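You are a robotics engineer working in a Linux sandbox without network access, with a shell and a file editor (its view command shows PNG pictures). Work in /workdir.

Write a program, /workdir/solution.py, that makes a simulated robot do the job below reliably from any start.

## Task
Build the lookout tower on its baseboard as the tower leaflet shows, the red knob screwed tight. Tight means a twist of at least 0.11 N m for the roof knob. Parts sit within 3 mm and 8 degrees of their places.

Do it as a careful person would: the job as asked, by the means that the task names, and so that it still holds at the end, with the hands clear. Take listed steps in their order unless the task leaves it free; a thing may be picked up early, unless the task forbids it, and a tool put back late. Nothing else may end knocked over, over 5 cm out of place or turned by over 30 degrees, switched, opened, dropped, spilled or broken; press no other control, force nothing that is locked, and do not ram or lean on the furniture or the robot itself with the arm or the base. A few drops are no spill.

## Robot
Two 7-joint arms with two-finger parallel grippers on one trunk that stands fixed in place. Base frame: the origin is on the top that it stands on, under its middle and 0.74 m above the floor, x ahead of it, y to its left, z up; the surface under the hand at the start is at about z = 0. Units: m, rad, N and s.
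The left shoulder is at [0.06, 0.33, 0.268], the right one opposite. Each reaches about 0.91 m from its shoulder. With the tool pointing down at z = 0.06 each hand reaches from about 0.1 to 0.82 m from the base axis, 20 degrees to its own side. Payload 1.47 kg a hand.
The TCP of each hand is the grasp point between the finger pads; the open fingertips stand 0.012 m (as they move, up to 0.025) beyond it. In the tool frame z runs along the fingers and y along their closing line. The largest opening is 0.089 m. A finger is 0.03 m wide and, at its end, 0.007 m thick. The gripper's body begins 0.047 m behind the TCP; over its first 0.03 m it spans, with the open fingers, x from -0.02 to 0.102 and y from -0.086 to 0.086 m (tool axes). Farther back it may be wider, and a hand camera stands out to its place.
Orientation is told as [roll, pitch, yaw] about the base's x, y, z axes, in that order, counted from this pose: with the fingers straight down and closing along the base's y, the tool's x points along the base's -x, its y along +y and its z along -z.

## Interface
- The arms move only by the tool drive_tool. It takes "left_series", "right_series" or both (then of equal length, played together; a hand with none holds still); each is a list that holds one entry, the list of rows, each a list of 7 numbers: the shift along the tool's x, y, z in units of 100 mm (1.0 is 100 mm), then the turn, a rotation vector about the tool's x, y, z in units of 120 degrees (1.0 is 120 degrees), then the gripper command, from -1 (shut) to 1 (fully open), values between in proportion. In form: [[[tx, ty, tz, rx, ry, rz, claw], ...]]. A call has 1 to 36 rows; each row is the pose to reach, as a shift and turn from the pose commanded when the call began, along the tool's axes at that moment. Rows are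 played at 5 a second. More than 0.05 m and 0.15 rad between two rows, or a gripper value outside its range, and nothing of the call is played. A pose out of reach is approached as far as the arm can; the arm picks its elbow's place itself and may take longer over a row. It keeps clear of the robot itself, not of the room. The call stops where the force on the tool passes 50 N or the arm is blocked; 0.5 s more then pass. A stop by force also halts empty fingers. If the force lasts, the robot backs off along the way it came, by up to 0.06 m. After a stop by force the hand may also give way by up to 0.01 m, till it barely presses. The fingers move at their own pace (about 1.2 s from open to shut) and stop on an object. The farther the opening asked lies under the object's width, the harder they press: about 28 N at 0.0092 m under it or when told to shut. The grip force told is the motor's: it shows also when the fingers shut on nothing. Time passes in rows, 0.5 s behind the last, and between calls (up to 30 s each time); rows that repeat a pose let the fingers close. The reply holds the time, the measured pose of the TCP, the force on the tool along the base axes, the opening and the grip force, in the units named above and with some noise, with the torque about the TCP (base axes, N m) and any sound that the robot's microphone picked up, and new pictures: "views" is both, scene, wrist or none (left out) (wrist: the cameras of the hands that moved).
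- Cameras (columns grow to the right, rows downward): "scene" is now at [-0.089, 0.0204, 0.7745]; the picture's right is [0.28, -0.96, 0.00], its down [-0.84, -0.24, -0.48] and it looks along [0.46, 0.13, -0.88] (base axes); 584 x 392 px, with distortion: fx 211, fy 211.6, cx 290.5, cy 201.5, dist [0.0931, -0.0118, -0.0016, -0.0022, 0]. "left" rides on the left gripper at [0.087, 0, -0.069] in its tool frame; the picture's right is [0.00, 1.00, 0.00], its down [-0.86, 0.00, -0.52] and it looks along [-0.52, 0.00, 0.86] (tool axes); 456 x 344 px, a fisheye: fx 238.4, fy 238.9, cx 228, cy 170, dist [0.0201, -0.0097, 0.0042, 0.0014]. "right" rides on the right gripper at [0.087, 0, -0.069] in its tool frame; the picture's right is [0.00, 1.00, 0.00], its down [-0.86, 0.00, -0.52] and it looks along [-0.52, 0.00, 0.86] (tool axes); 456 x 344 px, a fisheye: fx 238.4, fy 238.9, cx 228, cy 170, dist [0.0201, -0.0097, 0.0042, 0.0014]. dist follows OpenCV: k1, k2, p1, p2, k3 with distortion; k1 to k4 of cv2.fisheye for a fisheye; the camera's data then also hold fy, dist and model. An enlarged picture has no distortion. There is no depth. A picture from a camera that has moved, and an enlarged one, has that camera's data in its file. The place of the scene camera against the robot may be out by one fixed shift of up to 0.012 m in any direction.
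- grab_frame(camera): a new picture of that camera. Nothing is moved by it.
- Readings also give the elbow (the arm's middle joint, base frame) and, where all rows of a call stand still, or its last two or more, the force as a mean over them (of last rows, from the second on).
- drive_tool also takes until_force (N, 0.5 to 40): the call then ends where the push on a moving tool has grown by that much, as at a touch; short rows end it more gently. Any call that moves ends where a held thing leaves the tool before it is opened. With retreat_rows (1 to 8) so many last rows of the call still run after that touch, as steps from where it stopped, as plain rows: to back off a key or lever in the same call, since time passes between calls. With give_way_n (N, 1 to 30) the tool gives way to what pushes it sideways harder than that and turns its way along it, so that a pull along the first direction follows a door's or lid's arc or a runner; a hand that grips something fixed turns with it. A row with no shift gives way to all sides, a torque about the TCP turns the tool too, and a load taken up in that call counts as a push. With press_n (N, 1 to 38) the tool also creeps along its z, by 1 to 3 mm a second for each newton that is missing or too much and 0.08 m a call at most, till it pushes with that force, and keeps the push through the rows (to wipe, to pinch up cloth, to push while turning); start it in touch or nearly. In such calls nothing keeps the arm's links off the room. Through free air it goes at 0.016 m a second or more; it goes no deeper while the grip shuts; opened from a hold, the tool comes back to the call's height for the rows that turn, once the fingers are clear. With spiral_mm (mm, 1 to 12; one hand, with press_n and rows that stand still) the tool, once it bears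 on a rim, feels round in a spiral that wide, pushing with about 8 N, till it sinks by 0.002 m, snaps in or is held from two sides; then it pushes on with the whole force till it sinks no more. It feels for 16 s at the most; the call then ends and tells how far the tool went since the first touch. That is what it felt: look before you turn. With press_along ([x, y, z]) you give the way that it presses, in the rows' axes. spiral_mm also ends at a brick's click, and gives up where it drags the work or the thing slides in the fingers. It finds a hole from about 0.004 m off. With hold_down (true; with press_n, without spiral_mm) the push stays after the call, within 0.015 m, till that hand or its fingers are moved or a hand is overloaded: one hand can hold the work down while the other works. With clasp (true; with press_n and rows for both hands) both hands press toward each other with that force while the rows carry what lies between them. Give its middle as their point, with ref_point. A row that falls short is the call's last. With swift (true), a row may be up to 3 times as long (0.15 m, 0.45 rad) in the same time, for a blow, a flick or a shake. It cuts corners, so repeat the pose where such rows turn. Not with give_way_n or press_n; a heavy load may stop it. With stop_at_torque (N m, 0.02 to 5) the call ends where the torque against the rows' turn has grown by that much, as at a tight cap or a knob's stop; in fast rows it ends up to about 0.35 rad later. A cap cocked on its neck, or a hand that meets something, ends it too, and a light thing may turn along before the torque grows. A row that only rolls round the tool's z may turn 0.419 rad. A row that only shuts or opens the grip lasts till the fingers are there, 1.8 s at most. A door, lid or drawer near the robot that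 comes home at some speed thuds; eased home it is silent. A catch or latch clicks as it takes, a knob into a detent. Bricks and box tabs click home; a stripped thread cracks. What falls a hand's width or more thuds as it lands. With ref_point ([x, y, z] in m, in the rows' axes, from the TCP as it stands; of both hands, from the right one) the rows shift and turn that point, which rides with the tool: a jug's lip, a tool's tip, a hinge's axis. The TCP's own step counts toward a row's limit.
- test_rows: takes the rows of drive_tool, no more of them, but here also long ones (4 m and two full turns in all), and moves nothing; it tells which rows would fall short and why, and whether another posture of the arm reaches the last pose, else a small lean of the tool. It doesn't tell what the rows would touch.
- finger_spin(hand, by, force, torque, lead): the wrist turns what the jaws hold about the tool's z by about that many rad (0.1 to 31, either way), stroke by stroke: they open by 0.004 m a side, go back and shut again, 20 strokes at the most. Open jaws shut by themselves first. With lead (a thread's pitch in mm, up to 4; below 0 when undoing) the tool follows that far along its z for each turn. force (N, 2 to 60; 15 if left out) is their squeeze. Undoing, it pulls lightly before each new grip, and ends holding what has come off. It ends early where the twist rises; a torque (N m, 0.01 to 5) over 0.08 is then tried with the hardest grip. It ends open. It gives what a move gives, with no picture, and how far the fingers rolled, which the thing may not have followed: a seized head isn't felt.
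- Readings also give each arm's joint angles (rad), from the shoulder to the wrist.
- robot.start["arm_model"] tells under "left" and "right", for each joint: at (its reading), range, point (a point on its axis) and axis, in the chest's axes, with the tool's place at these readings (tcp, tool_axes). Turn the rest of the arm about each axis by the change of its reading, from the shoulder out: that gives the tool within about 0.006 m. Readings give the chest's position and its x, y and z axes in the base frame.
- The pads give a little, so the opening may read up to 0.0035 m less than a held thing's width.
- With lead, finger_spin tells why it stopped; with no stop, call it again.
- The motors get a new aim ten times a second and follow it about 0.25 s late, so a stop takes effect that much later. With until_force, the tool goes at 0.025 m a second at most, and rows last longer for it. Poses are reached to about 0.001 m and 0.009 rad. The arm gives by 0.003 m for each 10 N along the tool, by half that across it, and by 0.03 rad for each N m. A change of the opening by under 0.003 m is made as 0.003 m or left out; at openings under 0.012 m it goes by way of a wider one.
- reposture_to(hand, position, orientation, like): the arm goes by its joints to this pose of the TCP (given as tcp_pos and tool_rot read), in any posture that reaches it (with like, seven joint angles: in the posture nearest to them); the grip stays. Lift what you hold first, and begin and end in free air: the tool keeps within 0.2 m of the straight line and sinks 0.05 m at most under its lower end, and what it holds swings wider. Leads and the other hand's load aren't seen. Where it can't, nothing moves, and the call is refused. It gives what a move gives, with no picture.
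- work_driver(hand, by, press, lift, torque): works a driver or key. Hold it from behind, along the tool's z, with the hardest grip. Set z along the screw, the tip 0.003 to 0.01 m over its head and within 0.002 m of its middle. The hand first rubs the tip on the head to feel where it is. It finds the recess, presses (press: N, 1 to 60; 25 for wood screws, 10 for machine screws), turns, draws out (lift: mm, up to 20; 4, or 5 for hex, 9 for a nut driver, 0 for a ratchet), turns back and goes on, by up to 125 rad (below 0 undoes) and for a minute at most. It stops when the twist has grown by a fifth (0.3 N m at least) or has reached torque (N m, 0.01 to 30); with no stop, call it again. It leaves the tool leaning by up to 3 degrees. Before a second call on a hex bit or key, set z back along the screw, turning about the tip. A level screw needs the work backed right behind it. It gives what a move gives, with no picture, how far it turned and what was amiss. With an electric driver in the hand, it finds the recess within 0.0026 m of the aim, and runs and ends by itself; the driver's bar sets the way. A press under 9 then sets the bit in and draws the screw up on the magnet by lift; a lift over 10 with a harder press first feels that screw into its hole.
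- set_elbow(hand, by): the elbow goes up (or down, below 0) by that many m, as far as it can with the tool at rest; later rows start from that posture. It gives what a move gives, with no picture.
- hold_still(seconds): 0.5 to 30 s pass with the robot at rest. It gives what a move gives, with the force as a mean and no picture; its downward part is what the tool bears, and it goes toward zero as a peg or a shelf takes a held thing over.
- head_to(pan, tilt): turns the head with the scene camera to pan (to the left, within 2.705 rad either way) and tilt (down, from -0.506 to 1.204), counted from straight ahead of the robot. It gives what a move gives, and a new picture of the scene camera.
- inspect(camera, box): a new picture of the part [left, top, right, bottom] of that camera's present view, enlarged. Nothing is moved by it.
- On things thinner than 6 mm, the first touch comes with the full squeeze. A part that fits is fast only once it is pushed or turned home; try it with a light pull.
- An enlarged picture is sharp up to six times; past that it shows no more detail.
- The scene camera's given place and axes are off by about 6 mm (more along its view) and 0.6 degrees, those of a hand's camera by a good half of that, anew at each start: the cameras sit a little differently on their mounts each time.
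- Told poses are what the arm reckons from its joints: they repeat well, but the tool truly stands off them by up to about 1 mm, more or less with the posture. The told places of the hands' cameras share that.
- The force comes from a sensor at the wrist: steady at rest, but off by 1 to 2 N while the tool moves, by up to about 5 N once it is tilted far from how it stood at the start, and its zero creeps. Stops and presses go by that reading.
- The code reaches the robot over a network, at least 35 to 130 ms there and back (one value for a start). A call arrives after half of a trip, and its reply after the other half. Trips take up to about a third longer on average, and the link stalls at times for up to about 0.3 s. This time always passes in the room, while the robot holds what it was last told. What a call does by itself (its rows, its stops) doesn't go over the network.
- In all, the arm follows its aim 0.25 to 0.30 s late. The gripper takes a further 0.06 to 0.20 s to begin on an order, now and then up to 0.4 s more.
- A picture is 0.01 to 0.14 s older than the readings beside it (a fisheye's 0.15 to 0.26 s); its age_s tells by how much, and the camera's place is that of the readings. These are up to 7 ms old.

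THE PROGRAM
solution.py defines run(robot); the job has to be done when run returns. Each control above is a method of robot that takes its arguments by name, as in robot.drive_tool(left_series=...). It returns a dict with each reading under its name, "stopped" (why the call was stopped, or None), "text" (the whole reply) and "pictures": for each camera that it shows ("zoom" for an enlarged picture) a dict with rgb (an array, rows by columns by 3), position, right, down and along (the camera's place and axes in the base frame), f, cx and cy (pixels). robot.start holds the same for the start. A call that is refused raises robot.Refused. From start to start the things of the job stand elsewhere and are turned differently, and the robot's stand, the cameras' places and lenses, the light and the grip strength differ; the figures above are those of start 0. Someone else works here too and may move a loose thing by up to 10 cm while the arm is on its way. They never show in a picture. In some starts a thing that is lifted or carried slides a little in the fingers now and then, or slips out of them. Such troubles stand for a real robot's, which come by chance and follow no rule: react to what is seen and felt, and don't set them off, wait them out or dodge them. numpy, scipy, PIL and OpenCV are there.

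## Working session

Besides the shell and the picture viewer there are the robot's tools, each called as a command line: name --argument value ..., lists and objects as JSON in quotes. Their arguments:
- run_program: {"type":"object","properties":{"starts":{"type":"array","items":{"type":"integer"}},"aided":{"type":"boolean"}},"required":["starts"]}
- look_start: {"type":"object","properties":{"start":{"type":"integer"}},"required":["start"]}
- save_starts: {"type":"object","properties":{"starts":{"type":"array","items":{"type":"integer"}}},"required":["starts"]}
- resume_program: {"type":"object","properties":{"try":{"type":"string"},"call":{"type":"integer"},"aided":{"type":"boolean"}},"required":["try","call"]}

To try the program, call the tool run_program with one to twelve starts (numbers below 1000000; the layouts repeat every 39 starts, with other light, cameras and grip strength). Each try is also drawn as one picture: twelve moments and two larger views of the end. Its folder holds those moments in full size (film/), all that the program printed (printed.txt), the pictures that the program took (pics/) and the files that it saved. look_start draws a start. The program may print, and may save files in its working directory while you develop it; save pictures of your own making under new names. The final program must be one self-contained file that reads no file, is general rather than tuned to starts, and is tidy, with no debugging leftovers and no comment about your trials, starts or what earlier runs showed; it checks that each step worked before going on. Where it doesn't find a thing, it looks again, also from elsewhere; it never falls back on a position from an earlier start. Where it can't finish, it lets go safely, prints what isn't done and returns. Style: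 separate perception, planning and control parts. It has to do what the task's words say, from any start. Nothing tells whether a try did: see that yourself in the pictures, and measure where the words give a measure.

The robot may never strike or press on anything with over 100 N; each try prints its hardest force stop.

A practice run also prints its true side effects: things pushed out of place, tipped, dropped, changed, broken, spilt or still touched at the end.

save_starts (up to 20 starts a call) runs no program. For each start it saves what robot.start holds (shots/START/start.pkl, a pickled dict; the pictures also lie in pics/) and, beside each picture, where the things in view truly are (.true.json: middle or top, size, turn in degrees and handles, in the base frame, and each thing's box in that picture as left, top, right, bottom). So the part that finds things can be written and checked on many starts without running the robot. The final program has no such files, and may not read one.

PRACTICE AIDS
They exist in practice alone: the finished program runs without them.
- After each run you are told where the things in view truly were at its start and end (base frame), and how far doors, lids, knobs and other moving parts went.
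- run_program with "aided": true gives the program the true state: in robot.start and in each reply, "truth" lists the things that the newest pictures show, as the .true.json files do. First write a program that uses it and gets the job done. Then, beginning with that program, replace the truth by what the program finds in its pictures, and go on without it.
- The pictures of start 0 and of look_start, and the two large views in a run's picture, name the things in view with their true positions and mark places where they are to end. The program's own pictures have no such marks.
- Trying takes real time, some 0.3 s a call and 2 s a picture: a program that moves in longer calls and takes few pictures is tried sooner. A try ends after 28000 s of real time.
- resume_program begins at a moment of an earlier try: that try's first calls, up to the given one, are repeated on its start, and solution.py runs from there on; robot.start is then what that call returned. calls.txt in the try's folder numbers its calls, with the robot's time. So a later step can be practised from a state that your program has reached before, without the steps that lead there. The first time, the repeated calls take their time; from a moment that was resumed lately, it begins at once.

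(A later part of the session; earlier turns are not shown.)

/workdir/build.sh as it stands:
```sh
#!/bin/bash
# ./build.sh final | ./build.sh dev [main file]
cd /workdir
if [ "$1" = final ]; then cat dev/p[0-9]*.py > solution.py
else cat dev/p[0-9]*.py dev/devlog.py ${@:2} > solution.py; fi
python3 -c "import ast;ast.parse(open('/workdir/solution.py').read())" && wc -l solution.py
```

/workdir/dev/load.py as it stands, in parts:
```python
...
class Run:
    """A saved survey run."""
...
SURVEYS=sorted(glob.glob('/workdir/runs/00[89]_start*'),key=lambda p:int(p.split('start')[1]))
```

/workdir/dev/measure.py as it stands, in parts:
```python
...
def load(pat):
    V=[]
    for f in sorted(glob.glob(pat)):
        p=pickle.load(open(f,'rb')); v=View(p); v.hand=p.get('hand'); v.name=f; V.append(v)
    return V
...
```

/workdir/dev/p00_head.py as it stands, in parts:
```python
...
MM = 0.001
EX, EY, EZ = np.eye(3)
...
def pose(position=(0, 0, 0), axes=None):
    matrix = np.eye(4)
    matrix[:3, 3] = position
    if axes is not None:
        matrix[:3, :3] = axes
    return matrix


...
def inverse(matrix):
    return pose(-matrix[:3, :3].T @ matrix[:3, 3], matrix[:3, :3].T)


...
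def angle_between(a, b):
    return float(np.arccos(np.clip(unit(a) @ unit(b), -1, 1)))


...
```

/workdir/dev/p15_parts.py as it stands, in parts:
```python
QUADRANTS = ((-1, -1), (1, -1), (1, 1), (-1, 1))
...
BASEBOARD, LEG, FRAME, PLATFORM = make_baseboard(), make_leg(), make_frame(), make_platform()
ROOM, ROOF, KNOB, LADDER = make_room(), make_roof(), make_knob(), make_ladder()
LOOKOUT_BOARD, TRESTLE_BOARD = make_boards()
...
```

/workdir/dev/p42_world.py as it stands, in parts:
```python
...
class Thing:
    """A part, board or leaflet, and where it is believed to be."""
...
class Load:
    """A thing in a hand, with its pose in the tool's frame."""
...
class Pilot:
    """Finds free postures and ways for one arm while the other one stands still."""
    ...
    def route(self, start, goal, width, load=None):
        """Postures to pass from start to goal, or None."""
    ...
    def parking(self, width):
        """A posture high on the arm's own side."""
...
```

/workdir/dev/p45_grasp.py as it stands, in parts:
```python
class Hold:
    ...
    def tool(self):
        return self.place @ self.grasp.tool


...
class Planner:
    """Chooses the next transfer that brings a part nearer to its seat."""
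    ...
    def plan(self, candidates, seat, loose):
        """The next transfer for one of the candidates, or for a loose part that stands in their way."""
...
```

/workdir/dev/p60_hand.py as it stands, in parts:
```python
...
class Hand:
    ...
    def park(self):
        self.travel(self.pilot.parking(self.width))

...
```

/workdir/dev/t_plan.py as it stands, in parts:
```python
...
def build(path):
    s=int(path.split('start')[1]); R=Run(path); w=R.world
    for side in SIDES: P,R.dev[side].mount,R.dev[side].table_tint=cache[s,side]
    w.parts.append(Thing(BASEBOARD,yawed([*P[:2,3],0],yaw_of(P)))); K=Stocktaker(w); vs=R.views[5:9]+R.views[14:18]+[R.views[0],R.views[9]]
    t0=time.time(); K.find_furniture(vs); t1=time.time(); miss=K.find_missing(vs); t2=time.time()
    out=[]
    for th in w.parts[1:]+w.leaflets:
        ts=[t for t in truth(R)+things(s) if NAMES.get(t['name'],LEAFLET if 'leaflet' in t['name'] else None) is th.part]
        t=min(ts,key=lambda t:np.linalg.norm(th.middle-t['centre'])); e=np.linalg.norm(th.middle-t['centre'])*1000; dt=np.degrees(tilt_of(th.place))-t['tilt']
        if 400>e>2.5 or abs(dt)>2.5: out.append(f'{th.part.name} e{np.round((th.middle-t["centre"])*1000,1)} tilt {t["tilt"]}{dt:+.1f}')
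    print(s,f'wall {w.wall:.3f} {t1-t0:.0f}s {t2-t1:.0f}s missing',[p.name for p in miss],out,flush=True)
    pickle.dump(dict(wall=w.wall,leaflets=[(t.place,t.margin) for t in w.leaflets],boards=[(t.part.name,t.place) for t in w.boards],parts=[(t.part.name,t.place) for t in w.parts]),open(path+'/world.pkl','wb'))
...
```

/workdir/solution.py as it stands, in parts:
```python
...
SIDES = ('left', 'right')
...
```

```bash
cd /workdir && sed -i 's/^        t=min(ts,key=lambda t:np.linalg.norm(th.middle/        if not ts: continue\n        t=min(ts,key=lambda t:np.linalg.norm(th.middle/' dev/t_plan.py && (python3 dev/t_plan.py 30 & python3 dev/t_plan.py 34; wait) && cat > dev/t_seq.py <<'EOF'
exec(open('/workdir/dev/load.py').read())
PARTS={p.name:p for p in (BASEBOARD,*KIT,LOOKOUT_BOARD,TRESTLE_BOARD)}
def world_of(path):
    R=Run(path); w=R.world; d=pickle.load(open(path+'/world.pkl','rb'))
    w.wall,w.wall_doubt=d['wall'],0.008
    for l,(P,m) in zip(w.leaflets,d['leaflets']): l.place,l.margin=P,m
    w.boards=[Thing(PARTS[n],P) for n,P in d['boards']]; w.parts=[Thing(PARTS[n],P) for n,P in d['parts']]
    return w
def desc(tr):
    g=tr.pick.grasp; f=lambda h:f"{np.degrees(angle_between(h.tool[:3,2],-EZ)):.0f}°/{h.opening*1000:.0f}/{h.cost:.1f}"
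    return f"{tr.thing.part.name[:5]} {tr.side[0]} {f(tr.pick)}>{f(tr.put)}{'' if tr.final else ' REST'+str(np.round(tr.put.place[:2,3],2))}"
def simulate(w,label,verbose=True):
    P={h:Pilot(w,h) for h in SIDES}; park={h:P[h].parking(0.089) for h in SIDES}
    for h in SIDES: P[h].other_joints=park[P[h].other_side]
    pl=Planner(w,P); B=w.parts[0].place; built=[w.parts[0]]; out=[]; t0=time.time(); q=dict(park)
    seats=[(LEG,(a*36,15+b*36,20)) for a,b in QUADRANTS]+[(FRAME,(0,15,70)),(PLATFORM,(0,15,125)),(ROOM,(0,15,137)),(ROOF,(0,15,181)),(KNOB,(0,15,217)),(LADDER,(0,-52.9,20))]
    for part,p in seats:
        seat=B@pose(np.array(p)*MM)
        for k in range(5):
            loose=[t for t in w.parts if t not in built]; t1=time.time()
            tr=pl.plan([t for t in loose if t.part is part],seat,loose)
            if tr is None: out.append(f'{part.name} NOPLAN'); break
            d=desc(tr)+(f' {time.time()-t1:.0f}s' if time.time()-t1>3 else ''); p_=P[tr.side]
            if p_.route(q[tr.side],tr.pick.high,0.089) is None: d+=' NOROUTE1'
            if p_.route(tr.pick.high,tr.put.high,tr.pick.grasp.width,Load(tr.thing,tr.pick.grasp,inverse(tr.pick.grasp.tool))) is None: d+=' NOROUTE2'
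            q[tr.side]=tr.put.high
            if verbose or tr.cost>1.5 or not tr.final or 'NO' in d: out.append(d)
            tr.thing.place=tr.put.place
            if tr.final: built.append(tr.thing); break
    print(label,f'{time.time()-t0:.0f}s',' | '.join(out),flush=True)
if __name__=='__main__':
    for path in SURVEYS:
        if len(sys.argv)>1 and path.split('start')[1] not in sys.argv[1:]: continue
        simulate(world_of(path),path.split('start')[1],len(sys.argv)==2)
EOF
python3 dev/t_seq.py 12; python3 dev/t_seq.py
```

```text
34 wall 0.747 7s 20s missing [] []
30 wall 0.549 7s 21s missing [] []
12 80s leg l 15°/42/0.0>15°/42/0.0 | leg l 15°/42/0.3>15°/42/0.0 | leg l 15°/42/0.5>15°/42/0.0 | leg l 15°/42/0.6>15°/42/0.0 | brace l 0°/52/0.0>0°/52/0.0 | platf l 10°/40/0.7>15°/40/0.1 | looko r 45°/63/2.2>45°/84/0.1 | roof r 0°/56/0.0>0°/56/0.0 | knob r 12°/54/0.6>70°/54/1.2 REST[ 0.34 -0.37] 7s | knob r 0°/54/0.3>0°/54/0.0 | ladde r 13°/57/3.4>13°/68/0.0 REST[0.43 0.21] NOROUTE2 | ladde l 2°/68/0.4>2°/68/0.2 REST[0.36 0.28] 24s | ladde l 17°/68/0.0>17°/68/0.0 REST[0.36 0.28] 14s | ladde l 17°/68/0.0>17°/68/0.0 REST[0.36 0.28] 14s | ladde l 17°/68/0.0>17°/68/0.0 REST[0.36 0.28] 14s
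0 88s knob l 1°/54/0.9>80°/54/1.7 REST[ 0.36 -0.26] 14s | ladde l 12°/68/0.3>32°/58/0.3 REST[0.35 0.47] 25s | ladde l 13°/78/0.0>13°/78/0.0 REST[0.38 0.48] 25s | ladde l 13°/78/0.0>13°/78/0.0 REST[0.38 0.48] 7s | ladde l 13°/78/0.0>13°/78/0.0 REST[0.38 0.48] 6s | ladde l 13°/78/0.0>13°/78/0.0 REST[0.38 0.48] 6s
1 125s leg r 15°/42/0.6>15°/42/0.0 | looko r 30°/84/0.4>30°/84/0.1 | knob NOPLAN | ladde l 60°/68/1.0>32°/68/0.3 REST[0.38 0.37] 29s | ladde l 13°/78/0.0>13°/78/0.0 REST[0.38 0.37] 22s | ladde l 13°/78/0.0>13°/78/0.0 REST[0.38 0.37] 23s | ladde l 13°/78/0.0>13°/78/0.0 REST[0.38 0.37] 23s | ladde l 13°/78/0.0>13°/78/0.0 REST[0.38 0.37] 22s
9 97s knob r 32°/54/0.2>50°/54/0.6 REST[ 0.34 -0.36] 8s | ladde l 45°/68/0.6>47°/68/0.7 REST[0.35 0.18] 42s | ladde l 17°/78/0.1>17°/78/0.2 REST[0.38 0.3 ] 26s | ladde l 17°/78/0.2>17°/78/0.2 REST[0.38 0.3 ] 4s | ladde l 17°/78/0.2>17°/78/0.2 REST[0.38 0.3 ] 4s | ladde l 17°/78/0.2>17°/78/0.2 REST[0.38 0.3 ] 4s
10 60s knob r 40°/54/0.4>40°/54/0.1 REST[ 0.34 -0.13] 9s | ladde l 2°/78/1.9>2°/78/0.5 REST[0.11 0.63] 26s NOROUTE1 | ladde l 2°/78/0.5>2°/78/1.3 REST[0.14 0.64] 6s | ladde l 2°/78/1.3>2°/78/1.3 REST[0.14 0.64] 5s | ladde l 2°/78/1.3>2°/78/1.3 REST[0.14 0.64] 5s | ladde l 2°/78/1.3>2°/78/1.3 REST[0.14 0.64] 5s
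Still running in the background as job /tmp/bash_jobs.1000/27580cdddb56 (pid 2639).
```

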